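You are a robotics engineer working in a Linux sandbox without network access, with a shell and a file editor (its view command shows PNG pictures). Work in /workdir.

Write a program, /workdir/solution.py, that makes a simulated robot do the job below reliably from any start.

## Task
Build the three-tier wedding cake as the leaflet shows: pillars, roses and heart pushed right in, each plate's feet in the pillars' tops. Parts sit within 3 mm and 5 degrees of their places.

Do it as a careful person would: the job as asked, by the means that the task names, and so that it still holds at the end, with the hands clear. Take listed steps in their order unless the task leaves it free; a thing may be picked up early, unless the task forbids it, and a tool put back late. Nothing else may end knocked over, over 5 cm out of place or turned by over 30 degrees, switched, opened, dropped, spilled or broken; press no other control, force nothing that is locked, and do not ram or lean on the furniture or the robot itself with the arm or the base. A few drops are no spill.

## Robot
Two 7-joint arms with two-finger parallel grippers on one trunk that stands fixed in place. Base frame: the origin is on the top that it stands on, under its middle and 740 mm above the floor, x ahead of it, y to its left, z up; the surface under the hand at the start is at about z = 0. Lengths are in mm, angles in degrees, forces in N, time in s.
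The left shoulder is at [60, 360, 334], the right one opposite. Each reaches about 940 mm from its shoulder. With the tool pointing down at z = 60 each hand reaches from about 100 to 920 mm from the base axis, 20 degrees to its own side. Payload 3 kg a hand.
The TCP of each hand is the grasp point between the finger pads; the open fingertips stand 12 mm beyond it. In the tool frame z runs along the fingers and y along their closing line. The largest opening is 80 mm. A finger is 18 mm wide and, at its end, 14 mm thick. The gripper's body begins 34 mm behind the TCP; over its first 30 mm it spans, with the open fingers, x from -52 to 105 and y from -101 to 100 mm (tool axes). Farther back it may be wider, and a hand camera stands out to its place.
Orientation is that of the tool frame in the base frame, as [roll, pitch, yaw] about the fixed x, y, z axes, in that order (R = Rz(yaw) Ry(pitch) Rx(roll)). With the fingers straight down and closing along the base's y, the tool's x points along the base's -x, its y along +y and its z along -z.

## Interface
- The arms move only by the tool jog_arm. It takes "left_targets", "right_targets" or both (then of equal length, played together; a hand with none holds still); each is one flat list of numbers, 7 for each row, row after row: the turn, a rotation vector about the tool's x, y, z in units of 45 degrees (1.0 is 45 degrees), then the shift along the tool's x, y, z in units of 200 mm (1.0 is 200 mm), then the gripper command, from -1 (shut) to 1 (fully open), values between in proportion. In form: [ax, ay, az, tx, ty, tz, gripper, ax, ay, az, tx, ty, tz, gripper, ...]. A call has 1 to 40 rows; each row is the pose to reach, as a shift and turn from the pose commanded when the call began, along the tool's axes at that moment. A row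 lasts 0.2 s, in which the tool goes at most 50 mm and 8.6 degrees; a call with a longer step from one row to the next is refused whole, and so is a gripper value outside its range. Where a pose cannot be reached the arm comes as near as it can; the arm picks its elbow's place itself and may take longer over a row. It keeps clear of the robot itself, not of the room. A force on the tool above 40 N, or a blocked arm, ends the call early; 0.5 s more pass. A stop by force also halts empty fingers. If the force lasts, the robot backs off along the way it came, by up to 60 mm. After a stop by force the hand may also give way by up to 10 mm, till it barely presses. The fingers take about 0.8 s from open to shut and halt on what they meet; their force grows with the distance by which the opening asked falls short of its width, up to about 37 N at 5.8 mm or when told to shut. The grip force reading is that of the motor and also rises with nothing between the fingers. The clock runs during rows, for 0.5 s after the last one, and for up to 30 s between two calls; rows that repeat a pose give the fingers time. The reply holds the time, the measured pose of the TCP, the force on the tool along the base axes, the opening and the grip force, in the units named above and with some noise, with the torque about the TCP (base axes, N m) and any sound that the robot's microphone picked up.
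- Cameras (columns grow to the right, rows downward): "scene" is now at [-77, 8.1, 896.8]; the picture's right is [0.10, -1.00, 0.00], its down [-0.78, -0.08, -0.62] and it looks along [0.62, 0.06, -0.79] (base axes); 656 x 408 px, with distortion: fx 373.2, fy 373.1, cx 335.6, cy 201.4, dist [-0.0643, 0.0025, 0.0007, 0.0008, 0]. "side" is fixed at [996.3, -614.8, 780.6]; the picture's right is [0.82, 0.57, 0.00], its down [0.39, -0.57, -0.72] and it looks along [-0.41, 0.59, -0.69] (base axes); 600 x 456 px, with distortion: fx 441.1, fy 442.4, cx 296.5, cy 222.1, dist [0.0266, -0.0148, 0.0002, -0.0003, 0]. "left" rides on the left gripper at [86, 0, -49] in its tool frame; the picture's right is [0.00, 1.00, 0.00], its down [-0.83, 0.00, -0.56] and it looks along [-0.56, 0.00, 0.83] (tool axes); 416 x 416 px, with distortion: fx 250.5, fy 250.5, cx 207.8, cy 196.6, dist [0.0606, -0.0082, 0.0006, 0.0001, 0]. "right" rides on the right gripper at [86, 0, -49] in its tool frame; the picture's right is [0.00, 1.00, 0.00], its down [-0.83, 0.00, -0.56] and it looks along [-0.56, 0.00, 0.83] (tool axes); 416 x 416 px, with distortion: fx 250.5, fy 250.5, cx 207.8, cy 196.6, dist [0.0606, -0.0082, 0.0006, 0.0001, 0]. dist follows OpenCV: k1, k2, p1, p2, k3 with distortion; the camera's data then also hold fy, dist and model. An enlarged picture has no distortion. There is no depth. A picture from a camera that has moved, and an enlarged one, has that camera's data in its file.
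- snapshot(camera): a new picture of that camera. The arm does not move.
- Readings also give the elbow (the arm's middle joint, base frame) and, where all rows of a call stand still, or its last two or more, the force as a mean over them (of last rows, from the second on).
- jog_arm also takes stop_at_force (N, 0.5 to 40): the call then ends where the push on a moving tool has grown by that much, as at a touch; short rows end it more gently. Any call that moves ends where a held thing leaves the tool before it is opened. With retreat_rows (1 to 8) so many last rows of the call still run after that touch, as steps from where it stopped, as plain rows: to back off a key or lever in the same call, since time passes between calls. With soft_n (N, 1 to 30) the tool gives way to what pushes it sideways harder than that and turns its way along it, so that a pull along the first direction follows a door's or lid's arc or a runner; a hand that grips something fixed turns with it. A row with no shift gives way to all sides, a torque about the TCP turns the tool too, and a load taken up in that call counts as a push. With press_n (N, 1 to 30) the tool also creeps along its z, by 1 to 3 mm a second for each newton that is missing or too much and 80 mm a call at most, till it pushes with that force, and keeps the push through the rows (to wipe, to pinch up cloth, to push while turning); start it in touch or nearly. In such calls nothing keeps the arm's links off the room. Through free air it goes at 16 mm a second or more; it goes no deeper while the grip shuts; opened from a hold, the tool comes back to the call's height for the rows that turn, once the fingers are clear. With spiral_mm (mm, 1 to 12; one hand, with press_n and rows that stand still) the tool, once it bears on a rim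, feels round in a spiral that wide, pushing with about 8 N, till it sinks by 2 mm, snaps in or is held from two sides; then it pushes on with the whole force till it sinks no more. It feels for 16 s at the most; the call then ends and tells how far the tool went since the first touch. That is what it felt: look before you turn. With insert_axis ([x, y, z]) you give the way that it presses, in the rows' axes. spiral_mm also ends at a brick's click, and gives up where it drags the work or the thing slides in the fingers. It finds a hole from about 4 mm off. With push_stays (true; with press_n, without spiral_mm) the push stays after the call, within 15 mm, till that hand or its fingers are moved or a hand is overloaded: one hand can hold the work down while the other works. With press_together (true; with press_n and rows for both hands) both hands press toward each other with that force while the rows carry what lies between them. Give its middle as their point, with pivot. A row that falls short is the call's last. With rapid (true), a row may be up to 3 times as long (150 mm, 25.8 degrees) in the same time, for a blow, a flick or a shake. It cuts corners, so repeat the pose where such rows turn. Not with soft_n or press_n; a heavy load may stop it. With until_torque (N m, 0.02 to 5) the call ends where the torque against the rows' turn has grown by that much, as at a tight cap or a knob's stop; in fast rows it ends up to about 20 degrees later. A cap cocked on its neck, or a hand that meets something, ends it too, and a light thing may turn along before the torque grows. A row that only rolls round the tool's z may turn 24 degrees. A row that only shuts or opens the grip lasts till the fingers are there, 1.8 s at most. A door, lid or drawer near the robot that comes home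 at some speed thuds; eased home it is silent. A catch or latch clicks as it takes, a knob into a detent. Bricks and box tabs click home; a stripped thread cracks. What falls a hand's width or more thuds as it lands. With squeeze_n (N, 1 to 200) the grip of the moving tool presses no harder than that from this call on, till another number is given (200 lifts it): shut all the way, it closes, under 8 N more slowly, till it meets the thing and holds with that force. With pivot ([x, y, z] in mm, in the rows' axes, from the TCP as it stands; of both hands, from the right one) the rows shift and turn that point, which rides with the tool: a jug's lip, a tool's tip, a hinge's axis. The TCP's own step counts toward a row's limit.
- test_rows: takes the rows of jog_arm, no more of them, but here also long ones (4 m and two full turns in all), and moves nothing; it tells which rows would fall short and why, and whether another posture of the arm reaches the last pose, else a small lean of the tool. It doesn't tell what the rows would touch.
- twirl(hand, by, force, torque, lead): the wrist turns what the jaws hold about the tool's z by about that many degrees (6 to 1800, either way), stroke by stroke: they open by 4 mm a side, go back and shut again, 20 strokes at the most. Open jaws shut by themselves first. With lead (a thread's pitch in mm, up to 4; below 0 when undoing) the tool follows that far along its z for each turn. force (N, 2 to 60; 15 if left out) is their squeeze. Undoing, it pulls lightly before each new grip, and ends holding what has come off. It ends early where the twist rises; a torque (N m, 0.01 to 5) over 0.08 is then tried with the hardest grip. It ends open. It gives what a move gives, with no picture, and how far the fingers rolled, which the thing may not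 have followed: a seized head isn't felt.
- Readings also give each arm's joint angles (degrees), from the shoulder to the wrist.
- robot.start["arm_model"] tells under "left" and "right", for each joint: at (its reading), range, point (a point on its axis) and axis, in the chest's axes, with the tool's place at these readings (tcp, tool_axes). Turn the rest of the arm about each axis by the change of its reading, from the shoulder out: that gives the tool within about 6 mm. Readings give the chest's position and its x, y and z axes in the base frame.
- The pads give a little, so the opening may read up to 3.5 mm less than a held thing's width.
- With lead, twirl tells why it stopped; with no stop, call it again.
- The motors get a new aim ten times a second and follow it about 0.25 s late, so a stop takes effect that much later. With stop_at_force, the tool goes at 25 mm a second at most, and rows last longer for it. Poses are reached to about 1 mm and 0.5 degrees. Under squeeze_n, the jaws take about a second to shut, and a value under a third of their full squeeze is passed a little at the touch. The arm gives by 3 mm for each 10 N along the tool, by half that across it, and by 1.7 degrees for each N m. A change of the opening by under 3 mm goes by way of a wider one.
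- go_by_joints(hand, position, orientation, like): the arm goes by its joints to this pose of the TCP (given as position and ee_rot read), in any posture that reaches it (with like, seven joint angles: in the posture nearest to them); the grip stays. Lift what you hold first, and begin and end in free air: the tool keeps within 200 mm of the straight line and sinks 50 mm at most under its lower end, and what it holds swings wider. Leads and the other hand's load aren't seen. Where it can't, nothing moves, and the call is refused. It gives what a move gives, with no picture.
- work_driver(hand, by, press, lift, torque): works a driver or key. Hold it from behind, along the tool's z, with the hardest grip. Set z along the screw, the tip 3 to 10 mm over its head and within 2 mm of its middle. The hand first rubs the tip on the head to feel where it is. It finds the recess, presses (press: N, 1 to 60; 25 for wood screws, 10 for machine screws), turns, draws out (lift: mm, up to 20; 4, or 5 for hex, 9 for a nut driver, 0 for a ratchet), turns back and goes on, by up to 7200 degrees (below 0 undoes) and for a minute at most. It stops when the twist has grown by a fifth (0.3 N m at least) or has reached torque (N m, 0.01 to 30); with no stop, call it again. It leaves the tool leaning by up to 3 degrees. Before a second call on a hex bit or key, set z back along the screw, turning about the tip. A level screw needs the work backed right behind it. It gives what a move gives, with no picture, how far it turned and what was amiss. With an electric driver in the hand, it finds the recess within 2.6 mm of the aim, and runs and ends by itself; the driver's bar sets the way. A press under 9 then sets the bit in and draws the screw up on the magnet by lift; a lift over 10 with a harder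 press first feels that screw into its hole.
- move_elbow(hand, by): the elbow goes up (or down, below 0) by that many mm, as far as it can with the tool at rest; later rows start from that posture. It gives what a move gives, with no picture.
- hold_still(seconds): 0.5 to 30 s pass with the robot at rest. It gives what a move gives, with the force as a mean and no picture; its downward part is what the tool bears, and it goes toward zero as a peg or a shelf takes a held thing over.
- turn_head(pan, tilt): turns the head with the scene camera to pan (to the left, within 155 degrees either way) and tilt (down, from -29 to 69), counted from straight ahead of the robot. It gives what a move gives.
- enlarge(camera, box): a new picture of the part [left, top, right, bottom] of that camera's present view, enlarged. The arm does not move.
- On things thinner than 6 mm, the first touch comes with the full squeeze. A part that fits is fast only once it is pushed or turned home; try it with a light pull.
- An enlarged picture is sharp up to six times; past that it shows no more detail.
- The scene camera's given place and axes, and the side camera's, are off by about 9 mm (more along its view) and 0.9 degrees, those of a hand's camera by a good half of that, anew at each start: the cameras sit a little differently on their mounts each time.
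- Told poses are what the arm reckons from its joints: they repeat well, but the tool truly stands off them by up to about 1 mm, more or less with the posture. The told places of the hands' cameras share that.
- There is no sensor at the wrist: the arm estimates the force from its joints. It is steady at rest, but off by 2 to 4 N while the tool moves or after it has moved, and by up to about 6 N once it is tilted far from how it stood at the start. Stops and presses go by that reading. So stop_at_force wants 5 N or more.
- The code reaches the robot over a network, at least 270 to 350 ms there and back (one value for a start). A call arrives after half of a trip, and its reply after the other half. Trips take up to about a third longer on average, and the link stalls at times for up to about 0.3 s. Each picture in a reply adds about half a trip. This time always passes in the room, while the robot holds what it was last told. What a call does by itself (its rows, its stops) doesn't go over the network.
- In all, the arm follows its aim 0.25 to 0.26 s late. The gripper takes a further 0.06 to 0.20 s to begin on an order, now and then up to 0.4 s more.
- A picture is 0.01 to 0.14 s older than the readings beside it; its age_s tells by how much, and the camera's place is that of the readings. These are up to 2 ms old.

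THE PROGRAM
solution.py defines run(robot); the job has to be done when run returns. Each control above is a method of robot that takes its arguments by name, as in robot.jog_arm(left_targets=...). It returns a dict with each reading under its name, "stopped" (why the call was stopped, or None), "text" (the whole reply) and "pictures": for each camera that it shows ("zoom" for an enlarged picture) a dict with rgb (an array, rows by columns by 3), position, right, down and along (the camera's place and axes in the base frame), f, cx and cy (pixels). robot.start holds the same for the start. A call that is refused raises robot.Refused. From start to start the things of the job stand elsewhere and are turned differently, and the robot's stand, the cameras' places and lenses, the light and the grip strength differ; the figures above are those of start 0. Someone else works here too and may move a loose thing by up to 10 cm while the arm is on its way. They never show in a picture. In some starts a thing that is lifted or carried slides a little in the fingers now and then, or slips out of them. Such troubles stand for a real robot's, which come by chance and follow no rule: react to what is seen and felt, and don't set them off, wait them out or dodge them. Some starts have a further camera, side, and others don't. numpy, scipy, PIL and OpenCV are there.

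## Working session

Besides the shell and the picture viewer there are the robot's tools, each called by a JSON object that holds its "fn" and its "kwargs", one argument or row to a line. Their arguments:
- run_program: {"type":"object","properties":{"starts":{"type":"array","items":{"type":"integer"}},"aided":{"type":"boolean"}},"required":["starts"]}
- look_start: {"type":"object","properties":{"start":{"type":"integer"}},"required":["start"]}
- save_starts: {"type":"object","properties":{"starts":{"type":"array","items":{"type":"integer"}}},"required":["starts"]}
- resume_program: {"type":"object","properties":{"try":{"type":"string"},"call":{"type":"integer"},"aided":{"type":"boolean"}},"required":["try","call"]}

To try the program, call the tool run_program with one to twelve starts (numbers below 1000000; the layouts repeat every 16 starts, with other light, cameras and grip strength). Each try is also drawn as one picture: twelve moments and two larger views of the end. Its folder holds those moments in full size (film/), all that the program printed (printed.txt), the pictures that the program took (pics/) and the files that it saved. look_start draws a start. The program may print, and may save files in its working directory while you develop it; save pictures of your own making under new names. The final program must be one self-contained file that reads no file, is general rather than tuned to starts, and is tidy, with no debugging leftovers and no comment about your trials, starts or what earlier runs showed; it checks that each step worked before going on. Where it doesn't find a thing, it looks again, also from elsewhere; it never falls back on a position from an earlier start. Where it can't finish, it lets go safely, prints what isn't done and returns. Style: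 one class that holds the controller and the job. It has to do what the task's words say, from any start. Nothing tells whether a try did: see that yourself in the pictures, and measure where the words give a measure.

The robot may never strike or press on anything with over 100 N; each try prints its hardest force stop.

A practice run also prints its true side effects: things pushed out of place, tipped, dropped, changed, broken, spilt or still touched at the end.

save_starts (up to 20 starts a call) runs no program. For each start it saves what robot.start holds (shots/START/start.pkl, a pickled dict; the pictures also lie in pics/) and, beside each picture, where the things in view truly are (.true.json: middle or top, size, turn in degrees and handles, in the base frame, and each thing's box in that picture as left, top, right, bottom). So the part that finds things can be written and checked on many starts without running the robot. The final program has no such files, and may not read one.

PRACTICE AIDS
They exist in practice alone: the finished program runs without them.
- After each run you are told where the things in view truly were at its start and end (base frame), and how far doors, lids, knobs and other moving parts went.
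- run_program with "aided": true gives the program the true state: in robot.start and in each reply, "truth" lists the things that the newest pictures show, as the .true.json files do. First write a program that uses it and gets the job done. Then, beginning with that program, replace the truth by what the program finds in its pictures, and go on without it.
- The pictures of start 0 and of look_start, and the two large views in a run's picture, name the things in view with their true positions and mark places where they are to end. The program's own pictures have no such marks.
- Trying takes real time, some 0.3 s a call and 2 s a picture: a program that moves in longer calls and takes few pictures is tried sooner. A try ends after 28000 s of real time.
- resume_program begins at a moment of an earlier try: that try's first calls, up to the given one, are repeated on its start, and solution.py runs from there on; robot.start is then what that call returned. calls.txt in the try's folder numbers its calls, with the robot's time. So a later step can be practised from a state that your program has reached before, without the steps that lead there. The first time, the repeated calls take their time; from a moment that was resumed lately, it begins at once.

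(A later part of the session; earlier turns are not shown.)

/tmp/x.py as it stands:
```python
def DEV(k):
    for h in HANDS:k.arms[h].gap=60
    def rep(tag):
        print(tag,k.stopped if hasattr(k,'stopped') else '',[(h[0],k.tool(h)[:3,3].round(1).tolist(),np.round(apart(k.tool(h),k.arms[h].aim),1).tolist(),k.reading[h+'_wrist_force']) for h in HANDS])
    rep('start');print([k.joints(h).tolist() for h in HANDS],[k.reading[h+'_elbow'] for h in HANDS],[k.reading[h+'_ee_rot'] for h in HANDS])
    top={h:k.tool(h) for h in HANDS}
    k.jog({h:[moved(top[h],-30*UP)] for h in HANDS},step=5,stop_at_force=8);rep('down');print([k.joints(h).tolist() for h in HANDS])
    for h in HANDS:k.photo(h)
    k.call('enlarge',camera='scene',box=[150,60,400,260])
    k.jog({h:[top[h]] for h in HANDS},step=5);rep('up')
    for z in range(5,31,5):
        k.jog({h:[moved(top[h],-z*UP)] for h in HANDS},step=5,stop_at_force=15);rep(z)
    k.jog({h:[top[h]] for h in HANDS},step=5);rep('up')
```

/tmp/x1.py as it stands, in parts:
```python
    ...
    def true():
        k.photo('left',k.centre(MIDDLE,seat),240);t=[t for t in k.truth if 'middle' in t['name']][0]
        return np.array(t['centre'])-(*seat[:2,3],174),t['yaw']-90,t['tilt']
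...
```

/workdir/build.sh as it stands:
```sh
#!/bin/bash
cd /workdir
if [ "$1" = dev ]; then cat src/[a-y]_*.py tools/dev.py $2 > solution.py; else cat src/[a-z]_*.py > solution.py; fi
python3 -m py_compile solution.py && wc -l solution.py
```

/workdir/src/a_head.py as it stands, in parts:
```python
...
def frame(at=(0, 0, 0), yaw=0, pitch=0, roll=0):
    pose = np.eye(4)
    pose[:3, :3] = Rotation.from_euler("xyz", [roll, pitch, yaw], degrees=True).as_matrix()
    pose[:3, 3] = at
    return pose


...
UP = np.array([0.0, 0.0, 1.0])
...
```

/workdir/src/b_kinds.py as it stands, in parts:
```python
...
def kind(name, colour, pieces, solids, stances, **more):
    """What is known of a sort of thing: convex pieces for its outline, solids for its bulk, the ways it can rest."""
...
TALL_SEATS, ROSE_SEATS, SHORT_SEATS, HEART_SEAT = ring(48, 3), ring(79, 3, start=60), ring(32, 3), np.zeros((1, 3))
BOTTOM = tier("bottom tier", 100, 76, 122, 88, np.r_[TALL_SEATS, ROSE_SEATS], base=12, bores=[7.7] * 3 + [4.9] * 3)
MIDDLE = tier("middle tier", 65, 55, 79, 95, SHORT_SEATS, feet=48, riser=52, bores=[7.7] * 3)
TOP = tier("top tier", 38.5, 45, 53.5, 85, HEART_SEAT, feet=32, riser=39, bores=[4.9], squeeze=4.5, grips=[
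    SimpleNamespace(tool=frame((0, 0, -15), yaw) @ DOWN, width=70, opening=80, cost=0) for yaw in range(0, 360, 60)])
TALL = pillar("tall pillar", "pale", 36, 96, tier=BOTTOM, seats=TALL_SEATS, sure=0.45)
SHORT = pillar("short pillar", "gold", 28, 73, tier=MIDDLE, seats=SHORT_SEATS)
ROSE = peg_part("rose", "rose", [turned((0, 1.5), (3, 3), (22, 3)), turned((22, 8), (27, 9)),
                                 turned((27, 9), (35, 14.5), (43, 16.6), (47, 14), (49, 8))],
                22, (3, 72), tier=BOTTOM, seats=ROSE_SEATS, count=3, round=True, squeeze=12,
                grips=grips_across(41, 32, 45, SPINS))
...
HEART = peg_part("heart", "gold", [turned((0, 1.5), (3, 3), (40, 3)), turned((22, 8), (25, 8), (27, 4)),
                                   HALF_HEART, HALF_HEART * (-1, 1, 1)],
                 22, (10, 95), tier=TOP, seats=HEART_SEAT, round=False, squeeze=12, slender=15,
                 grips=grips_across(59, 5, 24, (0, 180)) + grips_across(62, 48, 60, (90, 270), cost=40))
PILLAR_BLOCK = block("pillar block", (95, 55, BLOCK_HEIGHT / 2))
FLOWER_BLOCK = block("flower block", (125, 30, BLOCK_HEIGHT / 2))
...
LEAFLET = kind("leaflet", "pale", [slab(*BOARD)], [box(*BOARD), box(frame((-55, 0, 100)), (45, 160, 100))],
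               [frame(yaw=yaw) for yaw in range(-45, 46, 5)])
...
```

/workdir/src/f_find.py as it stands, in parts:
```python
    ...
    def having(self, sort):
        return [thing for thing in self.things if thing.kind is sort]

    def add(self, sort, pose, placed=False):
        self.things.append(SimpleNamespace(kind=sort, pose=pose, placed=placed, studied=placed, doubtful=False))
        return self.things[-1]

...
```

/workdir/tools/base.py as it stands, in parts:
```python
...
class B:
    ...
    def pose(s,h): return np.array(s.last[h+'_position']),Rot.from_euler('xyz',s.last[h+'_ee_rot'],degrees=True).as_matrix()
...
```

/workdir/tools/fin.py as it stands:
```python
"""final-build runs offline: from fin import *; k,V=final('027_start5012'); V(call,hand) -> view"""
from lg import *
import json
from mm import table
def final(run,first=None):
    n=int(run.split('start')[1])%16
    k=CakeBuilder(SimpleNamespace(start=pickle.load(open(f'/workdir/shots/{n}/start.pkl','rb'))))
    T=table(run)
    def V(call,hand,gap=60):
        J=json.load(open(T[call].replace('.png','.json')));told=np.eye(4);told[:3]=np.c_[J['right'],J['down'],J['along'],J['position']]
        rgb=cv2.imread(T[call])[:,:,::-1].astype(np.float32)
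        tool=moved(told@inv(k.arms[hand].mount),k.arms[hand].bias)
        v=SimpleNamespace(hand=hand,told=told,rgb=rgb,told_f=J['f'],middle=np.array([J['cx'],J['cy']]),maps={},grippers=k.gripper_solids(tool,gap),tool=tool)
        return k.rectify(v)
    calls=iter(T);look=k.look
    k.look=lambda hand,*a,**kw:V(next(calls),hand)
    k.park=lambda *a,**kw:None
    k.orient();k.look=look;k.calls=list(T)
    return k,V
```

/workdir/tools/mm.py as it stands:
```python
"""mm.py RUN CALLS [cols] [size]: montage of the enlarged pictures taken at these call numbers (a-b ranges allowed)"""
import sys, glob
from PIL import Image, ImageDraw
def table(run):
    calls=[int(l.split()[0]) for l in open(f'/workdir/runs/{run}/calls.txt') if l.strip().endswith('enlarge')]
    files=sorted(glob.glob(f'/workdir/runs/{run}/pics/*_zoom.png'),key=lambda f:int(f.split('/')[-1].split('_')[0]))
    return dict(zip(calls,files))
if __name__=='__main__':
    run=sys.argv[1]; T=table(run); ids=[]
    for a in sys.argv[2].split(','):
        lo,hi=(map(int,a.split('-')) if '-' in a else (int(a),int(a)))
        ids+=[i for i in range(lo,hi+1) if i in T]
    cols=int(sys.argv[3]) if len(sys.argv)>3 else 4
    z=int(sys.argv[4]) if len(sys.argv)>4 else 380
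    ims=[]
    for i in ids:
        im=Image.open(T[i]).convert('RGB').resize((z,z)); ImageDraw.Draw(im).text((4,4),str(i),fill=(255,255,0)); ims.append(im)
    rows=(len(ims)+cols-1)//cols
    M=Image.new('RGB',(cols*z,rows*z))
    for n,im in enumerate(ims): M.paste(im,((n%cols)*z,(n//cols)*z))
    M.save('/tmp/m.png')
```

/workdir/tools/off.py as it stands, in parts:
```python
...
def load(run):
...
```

```bash
cd /workdir && cat > tools/mkfin.py <<'E'
"""mkfin.py RUN CALL -> /tmp/resume.py for a final-build run whose roses and tall pillars are placed (things from that layout's saved truth)"""
from fin import *
import base64,sys
run=sys.argv[1];k,V=final(run);cake=k.having(BOTTOM)[0];n=int(run.split('start')[1])%16
T={}
for f in glob.glob(f'/workdir/shots/{n}/pics/*.true.json'):
    d=json.load(open(f))
    for t in d if isinstance(d,list) else d.get('things',d.get('truth')):T[t['name'],tuple(t['centre'])]=t
for (nm,c),t in T.items():
    yaw=t['yaw']
    if 'middle' in nm:k.add(MIDDLE,frame((*c[:2],95),yaw+90))
    if 'top cake' in nm:k.add(TOP,frame((*c[:2],85),yaw+90))
    if 'pillar block' in nm:k.add(PILLAR_BLOCK,frame(c,yaw))
    if 'flower block' in nm:k.add(FLOWER_BLOCK,frame(c,yaw))
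    if 'leaflet' in nm:k.add(LEAFLET,frame((*c[:2],0),yaw-90))
    if 'gold' in nm and c[2]>30:k.add(SHORT,frame((*c[:2],16 if c[2]>45 else 0)))
    if 'heart' in nm:k.add(HEART,frame((*c[:2],22),yaw))
for s in ROSE_SEATS:k.add(ROSE,cake.pose@frame(s-22*UP),True)
for s in TALL_SEATS:k.add(TALL,cake.pose@frame(s-36*UP),True)
for a in k.arms.values():a.camera=dict(a.camera,rgb=np.zeros((416,1),np.uint8))
S=dict(arms=k.arms,things=[(t.kind.name,t.pose,t.placed) for t in k.things],aims=None,overviews=[],fixtures=k.fixtures)
print([(t.kind.name,t.pose[:3,3].round().tolist()) for t in k.things if not t.placed])
open('/tmp/resume.py','w').write('RESUME=%r\n'%base64.b64encode(pickle.dumps(S)).decode())
E
./build.sh; head -c 400 shots/3/pics/000_scene.true.json; echo; PYTHONPATH=$PYTHONPATH:tools python3 tools/mkfin.py 048_start300003 && ./build.sh dev "/tmp/resume.py /tmp/x.py"
```

```text
1803 solution.py
{"time_s": 0.0, "things": [{"name": "middle cake tier", "centre": [506.0, 318.0, 62.0], "size": [158.0, 158.0, 66.0], "yaw": 68.0, "tilt": 0, "foot_top_z": [29.0, 95.0], "box": [233, 194, 282, 242]}, {"name": "top cake tier", "centre": [545.0, -232.0, 57.0], "size": [106.0, 106.0, 56.0], "yaw": 62.0, "tilt": 0, "foot_top_z": [29.0, 85.0], "box": [413, 205, 447, 237]}, {"name": "heart topper", "cen
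[('middle tier', [506.0, 318.0, 95.0]), ('top tier', [545.0, -232.0, 85.0]), ('heart', [699.0, 470.0, 22.0]), ('short pillar', [758.0, -275.0, 16.0]), ('short pillar', [740.0, -214.0, 16.0]), ('short pillar', [692.0, -113.0, 0.0]), ('pillar block', [711.0, -223.0, 22.0]), ('leaflet', [347.0, -290.0, 0.0])]
1889 solution.py
```

{"fn": "resume_program", "kwargs": {
  "try": "048_start300003",
  "call": 266,
  "aided": true
}}

```text
start 300003: the program ran to its end; ended at 580 s after 15 calls; force stops 0; side effects: none; picture: runs/050_start300003/film.png
truly, at the start (base frame, mm): middle cake tier middle [506.0, 318.0, 62.0], turned 68.0 degrees; top cake tier middle [545.0, -232.0, 57.0], turned 62.0 degrees; heart topper middle [699.0, 470.0, 60.0], turned 92.0 degrees; tall white pillar middle [701.0, -292.0, 56.0], turned 107.0 degrees; short gold pillar middle [758.0, -274.0, 53.0], turned 107.0 degrees; sugar rose middle [707.0, 278.0, 47.0], turned 92.0 degrees; tall white pillar middle [683.0, -231.0, 56.0], turned 107.0 degrees; short gold pillar middle [740.0, -214.0, 53.0], turned 107.0 degrees; sugar rose middle [704.0, 342.0, 47.0], turned 92.0 degrees; tall white pillar middle [665.0, -171.0, 56.0], turned 107.0 degrees; short gold pillar middle [692.0, -113.0, 37.0], turned 119.0 degrees; sugar rose middle [701.0, 406.0, 47.0], turned 92.0 degrees; bottom cake tier middle [615.0, 50.0, 44.0], turned 90.0 degrees; wedding cake leaflet middle [347.0, -290.0, 133.0], turned 93.0 degrees; wide wooden riser middle [506.0, 318.0, 18.0], turned 68.0 degrees; narrow wooden riser middle [545.0, -232.0, 18.0], turned 62.0 degrees
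truly, at the end (base frame, mm): middle cake tier middle [506.0, 318.0, 62.0], turned 68.0 degrees; top cake tier middle [545.0, -232.0, 57.0], turned 62.0 degrees; heart topper middle [701.0, 471.0, 60.0], turned 93.0 degrees; tall white pillar middle [639.0, 9.0, 100.0], turned 137.0 degrees; short gold pillar middle [758.0, -274.0, 53.0], turned 107.0 degrees; sugar rose middle [694.0, 50.0, 91.0], turned 77.0 degrees; tall white pillar middle [638.0, 92.0, 100.0], turned 122.0 degrees; short gold pillar middle [740.0, -214.0, 53.0], turned 107.0 degrees; sugar rose middle [575.0, 119.0, 91.0], turned 77.0 degrees; tall white pillar middle [567.0, 51.0, 100.0], turned 121.0 degrees; short gold pillar middle [692.0, -113.0, 37.0], turned 119.0 degrees; sugar rose middle [575.0, -18.0, 91.0], turned 62.0 degrees; wide wooden riser middle [506.0, 318.0, 18.0], turned 68.0 degrees; flower block middle [706.0, 375.0, 22.0], turned 93.0 degrees; bottom cake tier middle [615.0, 50.0, 44.0], turned 90.0 degrees
start None [('l', [588.5, 357.6, 64.6], [0.0, 0.0], [2.4, 0.3, -2.1]), ('r', [423.5, 279.0, 64.1], [0.0, 0.0], [-1.2, -2.5, -0.9])]
[[-8.4, 35.6, 5.7, 107.6, 8.4, 65.3, -162.8], [70.2, 47.9, -11.8, 96.0, -37.4, 15.6, 72.9]] [[308.9, 388.1, 542.9], [173.1, -94.1, 486.0]] [[-179.8, 30.1, 25.6], [179.9, 30.1, -154.4]]
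down stopped in row 5 (left hand): the force on the tool changed by as much as was asked; the commanded pose now lies on the row's line, as far along as the tool got [('l', [588.8, 357.6, 49.3], [0.0, 0.0], [2.6, -3.7, -1.5]), ('r', [423.7, 278.9, 48.6], [0.0, 0.0], [0.3, -3.1, 1.2])]
[[-8.5, 37.4, 5.8, 107.2, 8.3, 63.8, -162.9], [70.7, 50.0, -12.5, 95.1, -37.6, 14.5, 73.8]]
up None [('l', [588.4, 357.5, 65.0], [0.4, 0.0], [1.4, -1.7, -1.5]), ('r', [423.8, 278.9, 64.2], [0.3, 0.0], [-0.6, -1.1, 0.6])]
5 None [('l', [588.2, 357.4, 59.5], [0.4, 0.0], [2.9, -2.7, -1.0]), ('r', [423.8, 278.5, 58.9], [0.6, 0.0], [0.2, -1.6, -0.3])]
10 None [('l', [588.7, 357.5, 54.7], [0.2, 0.0], [2.4, -1.8, -1.2]), ('r', [423.6, 278.8, 54.1], [0.2, 0.0], [-0.1, -0.6, 1.5])]
15 None [('l', [588.4, 357.4, 49.4], [0.3, 0.0], [1.6, -2.7, -2.8]), ('r', [423.5, 278.8, 49.0], [0.2, 0.0], [-1.4, -2.4, 2.1])]
20 None [('l', [589.5, 357.9, 47.1], [2.7, 1.1], [-0.5, -3.0, 5.1]), ('r', [423.5, 278.7, 43.9], [0.4, 0.0], [-0.7, -2.1, 2.4])]
25 None [('l', [590.6, 357.8, 44.9], [5.7, 2.4], [-0.4, -1.8, 11.3]), ('r', [423.5, 278.6, 39.4], [0.5, 0.0], [1.3, -0.7, 1.6])]
30 None [('l', [591.3, 357.9, 42.5], [0.0, 0.0], [-3.5, -4.0, 16.7]), ('r', [423.7, 278.5, 34.6], [0.0, 0.0], [-1.1, -2.2, 2.7])]
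up None [('l', [586.6, 358.2, 57.0], [0.0, 0.0], [1.7, -1.8, -2.0]), ('r', [423.3, 279.3, 63.7], [0.0, 0.0], [-0.6, -2.0, 1.0])]
```

```bash
cd /workdir && ls src && wc -l src/* && cat build.sh
```

```text
a_head.py
b_kinds.py
c_motion.py
d_look.py
e_fit.py
f_find.py
g_pegs.py
h_tiers.py
i_job.py
z_run.py
   139 src/a_head.py
   127 src/b_kinds.py
   330 src/c_motion.py
   173 src/d_look.py
   192 src/e_fit.py
   190 src/f_find.py
   337 src/g_pegs.py
   252 src/h_tiers.py
    59 src/i_job.py
     4 src/z_run.py
  1803 total
#!/bin/bash
cd /workdir
if [ "$1" = dev ]; then cat src/[a-y]_*.py tools/dev.py $2 > solution.py; else cat src/[a-z]_*.py > solution.py; fi
python3 -m py_compile solution.py && wc -l solution.py
```

```bash
cd /workdir && cat src/h_tiers.py
```

```text
    # ---------------------------------------------------------------- the upper tiers

    def measure(self, tier, view):
        """Where a picture shows a tier, in the frame in which it is expected, and the slope of the line of sight.

        It goes by the holes in its top and, for the top tier, by its six pink dots. None if they are not seen.
        """
        view = SimpleNamespace(**{**vars(view), "pose": inv(tier.pose) @ view.pose})
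        holes, pose = self.holes(view, 0), None
        holes = holes[norm(holes[:, :3], axis=1) < tier.kind.radius]
        if tier.kind is not TOP:
            pose = self.triangle(holes, norm(tier.kind.sockets[0]))
        elif len(holes) == 1:
            red = cv2.GaussianBlur(np.log(view.rgb[..., 0] + 4) - np.log(view.rgb[..., 1] + 4), (0, 0), 2)
            dots = ring(39, 360, -9)
            facing = dots[:, :2] @ (view.pose[:2, 3] - holes[0, :2]) > 0
            pink = (self.sample(red, self.project(view, dots + holes[0, :3])) * facing).reshape(6, 60).sum(0)
            pose = frame(holes[0, :3], np.argmax(pink))
        return None if pose is None else (pose, (view.pose - pose)[:3, 3] / view.pose[2, 3])

    def locate(self, tier, *levels):
        """Finds a tier's pose from where both cameras' lines of sight cross; its top is likely at one of the levels."""
        sort, views = tier.kind, self.look_twice(tier.pose[:3, 3], 2.6 * tier.kind.plate, tier)
        tier.pose = frame(tier.pose[:3, 3], 180)
        if not all(self.measure(tier, view) for view in views):
            tier.pose = self.fit(sort, tier.pose, views, (12, 12, 10, 12, 12, 0), self.clutter(tier), rounds=20)[0]
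        sightings = [self.measure(tier, view) for view in views]
        if not all(sightings):
            self.forget(tier)
            raise Setback(f"the {sort.name} is not where it should be")
        (first, one), (second, two) = sightings
        rise = (second - first)[:3, 3] @ (one - two) / norm(one - two) ** 2
        rise = next((level for level in np.subtract(levels, tier.pose[2, 3]) if abs(rise - level) < 2.5), rise)
        yaw, period = heading(first[:3, 0]), 60 if sort is TOP else 120
        yaw = wrap(yaw + wrap(heading(second[:3, 0]) - yaw, 60) / 2, period)
        tier.pose = tier.pose @ frame((first[:3, 3] + second[:3, 3] + rise * (one + two)) / 2, yaw)
        pose, mark = self.fit(sort, tier.pose, views, (3, 3, 1.5, 4, 4, 0), self.clutter(tier), rounds=14)
        tier.pose = pose if tilt(pose) > 3 and mark > 0.35 else frame(tier.pose[:3, 3], heading(tier.pose[:3, 0]))

    def tier_seat(self, sort):
        """Where a tier belongs: on the pillars of the tier below, with half of that one's offset taken out."""
        post = TALL if sort is MIDDLE else SHORT
        below, bottom = self.having(post.tier)[0].pose, self.having(BOTTOM)[0].pose
        height = below[2, 3] + post.height - post.peg + sort.height
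        return frame((*(below + bottom)[:2, 3] / 2, height), heading((below + bottom)[:3, 0]))

    def check_tier(self, tier):
        """Whether a tier that was just located stands with its feet in the pillars' tops; it then counts as placed."""
        seat = self.tier_seat(tier.kind)
        turn = heading(tier.pose[:3, 0]) - heading(seat[:3, 0])
        pose = tier.pose @ frame(yaw=wrap(turn, 60 if tier.kind is TOP else 120) - turn)
        if np.less(apart(pose, seat), (2.5, 4)).all():
            tier.pose = spun(pose, self.having(BOTTOM)[0].pose[:3, 0]) if tier.kind is TOP else pose
            tier.placed = True
        return tier.placed

    def confirm(self, sort):
        """Looks whether a tier that was just let go is in its place."""
        tier = self.add(sort, self.tier_seat(sort))
        self.locate(tier, tier.pose[2, 3])
        if not self.check_tier(tier):
            raise Setback(f"the {sort.name} does not sit on its pillars")

    def waiting_tier(self, sort):
        """Finds a tier that is to be put on; if it is nowhere on the table, it may stand askew on the cake."""
        try:
            tier = self.loose(sort)[0]
        except Setback:
            tier = self.add(sort, self.tier_seat(sort))
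        self.locate(tier, *[pose[2, 3] for pose in sort.stances + [self.tier_seat(sort)]])
        return tier

    def leave_riser(self, tier):
        if abs(tier.pose[2, 3] - tier.kind.top) < 3:
            self.fixtures.append(self.solids(tier)[-1])

    @staticmethod
    def cradle(pose, hold, out):
        """The tool's pose when the sides of its open fingers stand out mm off the rim of the middle tier's plate.

        hold gives the side that they come from, their lean, the depth beyond the TCP at which the rim touches
        them, and a spin of 180 if the camera is to be on the inside.
        """
        reach = np.sqrt(MIDDLE.plate ** 2 - (CRADLE_GAP / 2) ** 2) + out
        rim = pose @ frame(yaw=hold.side) @ frame((reach, 0, 2 - MIDDLE.height), 180, -hold.lean)
        return rim @ DOWN @ frame((9, 0, -hold.depth), hold.spin)

    def best_cradle(self, tier, stages):
        """The best options, by hand, for both hands to hold the middle tier between them through these stages."""
        pairs, depth = [], max(1, 13.5 + MIDDLE.height - tier.pose[2, 3])
        for lean, bearing, spins in product(LEANS, range(0, 360, 6), ((0, 0), (180, 0), (0, 180))):
            if -25 < wrap(bearing + heading(tier.pose[:3, 0]) - 90) + 90 < 205:
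                pairs.append([])
                for hand, side, spin in zip(HANDS, (bearing, bearing + 180), spins):
                    hold = SimpleNamespace(side=side, lean=lean, depth=depth, spin=spin)
                    hold.path = [self.cradle(pose, hold, out) for pose, out in stages]
                    strain = max(abs(self.roll(hand, hold.path[1]) + 45) - 110, 0)
                    hold.cost = (LEANS[0] - lean) ** 2 + spin / 5 + strain
                    pairs[-1].append(hold)
        solids, least, best = self.obstacles(tier), np.inf, None
        for pair in sorted(pairs, key=lambda pair: pair[0].cost + pair[1].cost):
            if pair[0].cost + pair[1].cost >= least:
                break
            plans = [self.plan(hand, [option], solids, CRADLE_GAP, 12, True) for hand, option in zip(HANDS, pair)]
            for (i, left), (j, right) in product(*map(enumerate, plans)):
                ways = [[hold.way[int(n)] for n in np.linspace(0, len(hold.way) - 1, 10)] for hold in (left, right)]
                room = min(self.clearance(self.limbs("left", one), self.arm_solids("right", two, 0), enough=70)
                           for one, two in zip(*ways))
                cost = left.cost + right.cost + (70 - room) ** 2 / 40 + 20 * (bool(i) + bool(j))
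                if room > 15 and cost < least:
                    least, best = cost, {"left": left, "right": right}
        return best

    def sag(self, hand, pose):
        """How far below a pose the cradled middle tier hangs at three spots of the pink ribbon on one hand's side."""
        view = self.photo(hand, self.centre(MIDDLE, pose), 240)
        facing, heights, sags = heading(view.pose[:3, 3] - pose[:3, 3]), np.arange(-68, -25, 0.25), []
        for turn in -20, 0, 20:
            spots = carry(frame(pose[:3, 3], facing + turn), lattice([60], range(-6, 7, 2), heights))
            colours = np.log(self.sample(view.rgb, self.project(view, spots)) + 4)
            red = (colours[:, 0] - colours[:, 1]).reshape(-1, len(heights)).mean(0)
            band = np.convolve(red - np.median(red), np.full(45, 1 / 45), "same")
            sags.append(RIBBON - heights[band.argmax()] if band.max() > 0.15 else np.inf)
        return sags

    def mount_middle(self, sort):
        """Carries the middle tier by the rim of its plate, pressed lightly between both hands, onto the pillars."""
        tier = self.waiting_tier(sort)
        if self.check_tier(tier):
            return
        found, seat = tier.pose, self.tier_seat(sort)
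        start = frame(carry(found, [-sort.height * UP])[0] + sort.height * UP, heading(found[:3, 0]))
        lifted, over = moved(start, (seat[2, 3] + HOVER - start[2, 3]) * UP), moved(seat, HOVER * UP)
        raised, low, across = moved(start, (FOOT + 2) * UP), moved(seat, (FOOT + 1) * UP), glide(lifted, over)
        stages = [(moved(start, 90 * UP), CLEAR), (moved(start, 40 * UP), CLEAR), (start, CLEAR), (start, SNUG)]
        stages += [(pose, SNUG) for pose in [lifted] + across[5::6] + [over, low]]
        pair = self.best_cradle(tier, stages + [(low, CLEAR), (moved(low, 90 * UP), CLEAR)])
        if pair is None:
            raise Setback("the hands cannot get at the middle tier from both sides")
        snug = SNUG - min(self.slips + max(25 - pair["left"].lean, 0) / 3, 2.5)

        def both(poses, out=snug, **options):
            paths = {hand: [self.cradle(pose, hold, out) for pose in poses] for hand, hold in pair.items()}
            return self.jog(paths, **options)

        def sags(pose):
            return np.array([self.sag(hand, pose) for hand, hold in pair.items() if not hold.spin])

        def squeeze(pose, out=snug):
            return both([pose], 1, step=3) and both([pose], out / 2, step=0.4) and both([pose], out, step=0.2)

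        def loosen(pose):
            """Opens slowly, so that the tier stays in the middle while it springs back and slides down."""
            both([pose], 1, step=0.25)
            both([pose], CLEAR, step=2)

        def leave(pose):
            both([moved(pose, 90 * UP)], CLEAR, step=20)

        def give_up(pose, reason):
            self.slips += 1
            loosen(pose)
            leave(pose)
            raise Setback(reason)

        self.park("right")
        for hand in HANDS:
            self.arms[hand].gap = CRADLE_GAP
            self.travel(hand, pair[hand].path[0], pair[hand].way[0])
        self.refit(tier, [self.photo(hand, self.centre(sort, start), 240) for hand in HANDS])
        if apart(tier.pose, found)[0] > 3:
            raise Setback("the middle tier was moved")
        if not (both([moved(start, 30 * UP)], CLEAR) and both([start], CLEAR, step=5, stop_at_force=8)):
            leave(start)
            raise Setback("the hands met something beside the middle tier")
        if not (squeeze(start) and both(glide(start, raised), rest=10)) or np.abs(sags(raised)).mean(1).max() > 4.5:
            give_up(raised, "the middle tier did not come up between the hands")
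        self.forget(tier)
        self.leave_riser(tier)
        if not both(glide(raised, lifted) + across):
            both([lifted], step=15, turn=2)
            back = raised if np.median(sags(lifted)) < 9 else lifted
            both([back], step=5, stop_at_force=6)
            give_up(back, "the middle tier could not be carried to the cake")
        sag = np.median(sags(over))
        if sag > 12:
            give_up(over, "the middle tier slipped from between the hands")
        low = moved(low, max(sag, 0) * UP)
        both(glide(over, low), rest=2)
        loosen(low)
        for out in -2, -4, SNUG:
            if np.abs(sags(seat)).max() < 1.8:
                break
            low = moved(seat, 3 * UP)
            squeeze(low, out)
            loosen(low)
        leave(low)
        self.confirm(sort)

    def feet_show(self, before, after, pose):
        """How plainly feet have appeared under the top tier, between two pictures taken from one place."""
        points = (ring(32, 3, -TOP.height)[:, None] + lattice((-1, 0, 1), (-1, 0, 1), (-5, -4, -3))).reshape(-1, 3)
        old, new = (self.sample(view.rgb, self.project(view, carry(pose, points))) + 25 for view in (before, after))
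        return np.abs(np.log(new / old)).mean()

    def placings(self, hand, grasp):
        """Yields the ways to stand the top tier, held like this, on its pillars."""
        options = []
        for turn in (0, 120, -120):
            seat = self.tier_seat(TOP) @ frame(yaw=turn)
            path = [moved(seat @ inv(grasp), rise * UP) for rise in (FOOT + HOVER, 0, 60)]
            options.append(SimpleNamespace(path=path, seat=seat, cost=abs(turn) + self.effort(hand, path[1])))
        return self.plan(hand, options, self.obstacles(*self.having(TOP)), gap=80)

    def mount_top(self, sort):
        """Takes the top tier gently by its sides, makes sure of where its feet are and stands it on the pillars."""
        if not self.carriers(sort):
            tier = self.waiting_tier(sort)
            choice = next(((hand, option) for hand in self.nearer_first(tier.pose[:3, 3])
                           for option in self.approaches(hand, tier)
                           if any(self.placings(hand, inv(option.grip.tool)))), None)
            if choice is None:
                raise Setback("the top tier cannot be reached")
            self.take(choice[0], tier, choice[1])
            self.leave_riser(tier)
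        hand = self.carriers(sort)[0]
        load = self.arms[hand].load
        work = next(self.placings(hand, load.grasp), None)
        if work is None:
            raise Setback("the top tier cannot be put on as it is held")
        feet, levels = work.seat[:3, 3] + (15 - sort.height) * UP, []
        eyes = self.post_lookout(hand, work, feet, None, (90, 94, 87), range(0, 360, 60))
        if len(eyes) < 2:
            raise Setback("the top tier's feet cannot be watched")
        for rise in FOOT + 9, FOOT + 3:
            views = [self.photo(eye, feet + 20 * UP, 150) for eye in eyes]
            self.gauge(hand, views)
            held = self.tool(hand) @ load.grasp
            levels.append(views[1])
            if tilt(held) > 10 or len(levels) == 1 and held[2, 3] < work.seat[2, 3] + FOOT + HOVER - 8:
                raise Setback("the top tier shifted in the fingers")
            if len(levels) == 2:
                right, wrong = (self.feet_show(*levels, held @ frame(yaw=yaw)) for yaw in (0, 60))
                if wrong > 1.5 * right:
                    load.grasp = load.grasp @ frame(yaw=np.copysign(60, wrap(180 - heading(load.origin[:3, 0]))))
                if right < 1.5 * wrong:
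                    raise Setback("the top tier's feet are not over the pillars")
            self.ease(hand, moved(work.seat, rise * UP) @ inv(load.grasp), step=8, turn=3, rest=2)
        self.ease(hand, moved(work.seat, (FOOT - 2) * UP) @ inv(load.grasp), step=1, stop_at_force=5)
        self.let_go(hand)
        self.confirm(sort)
```

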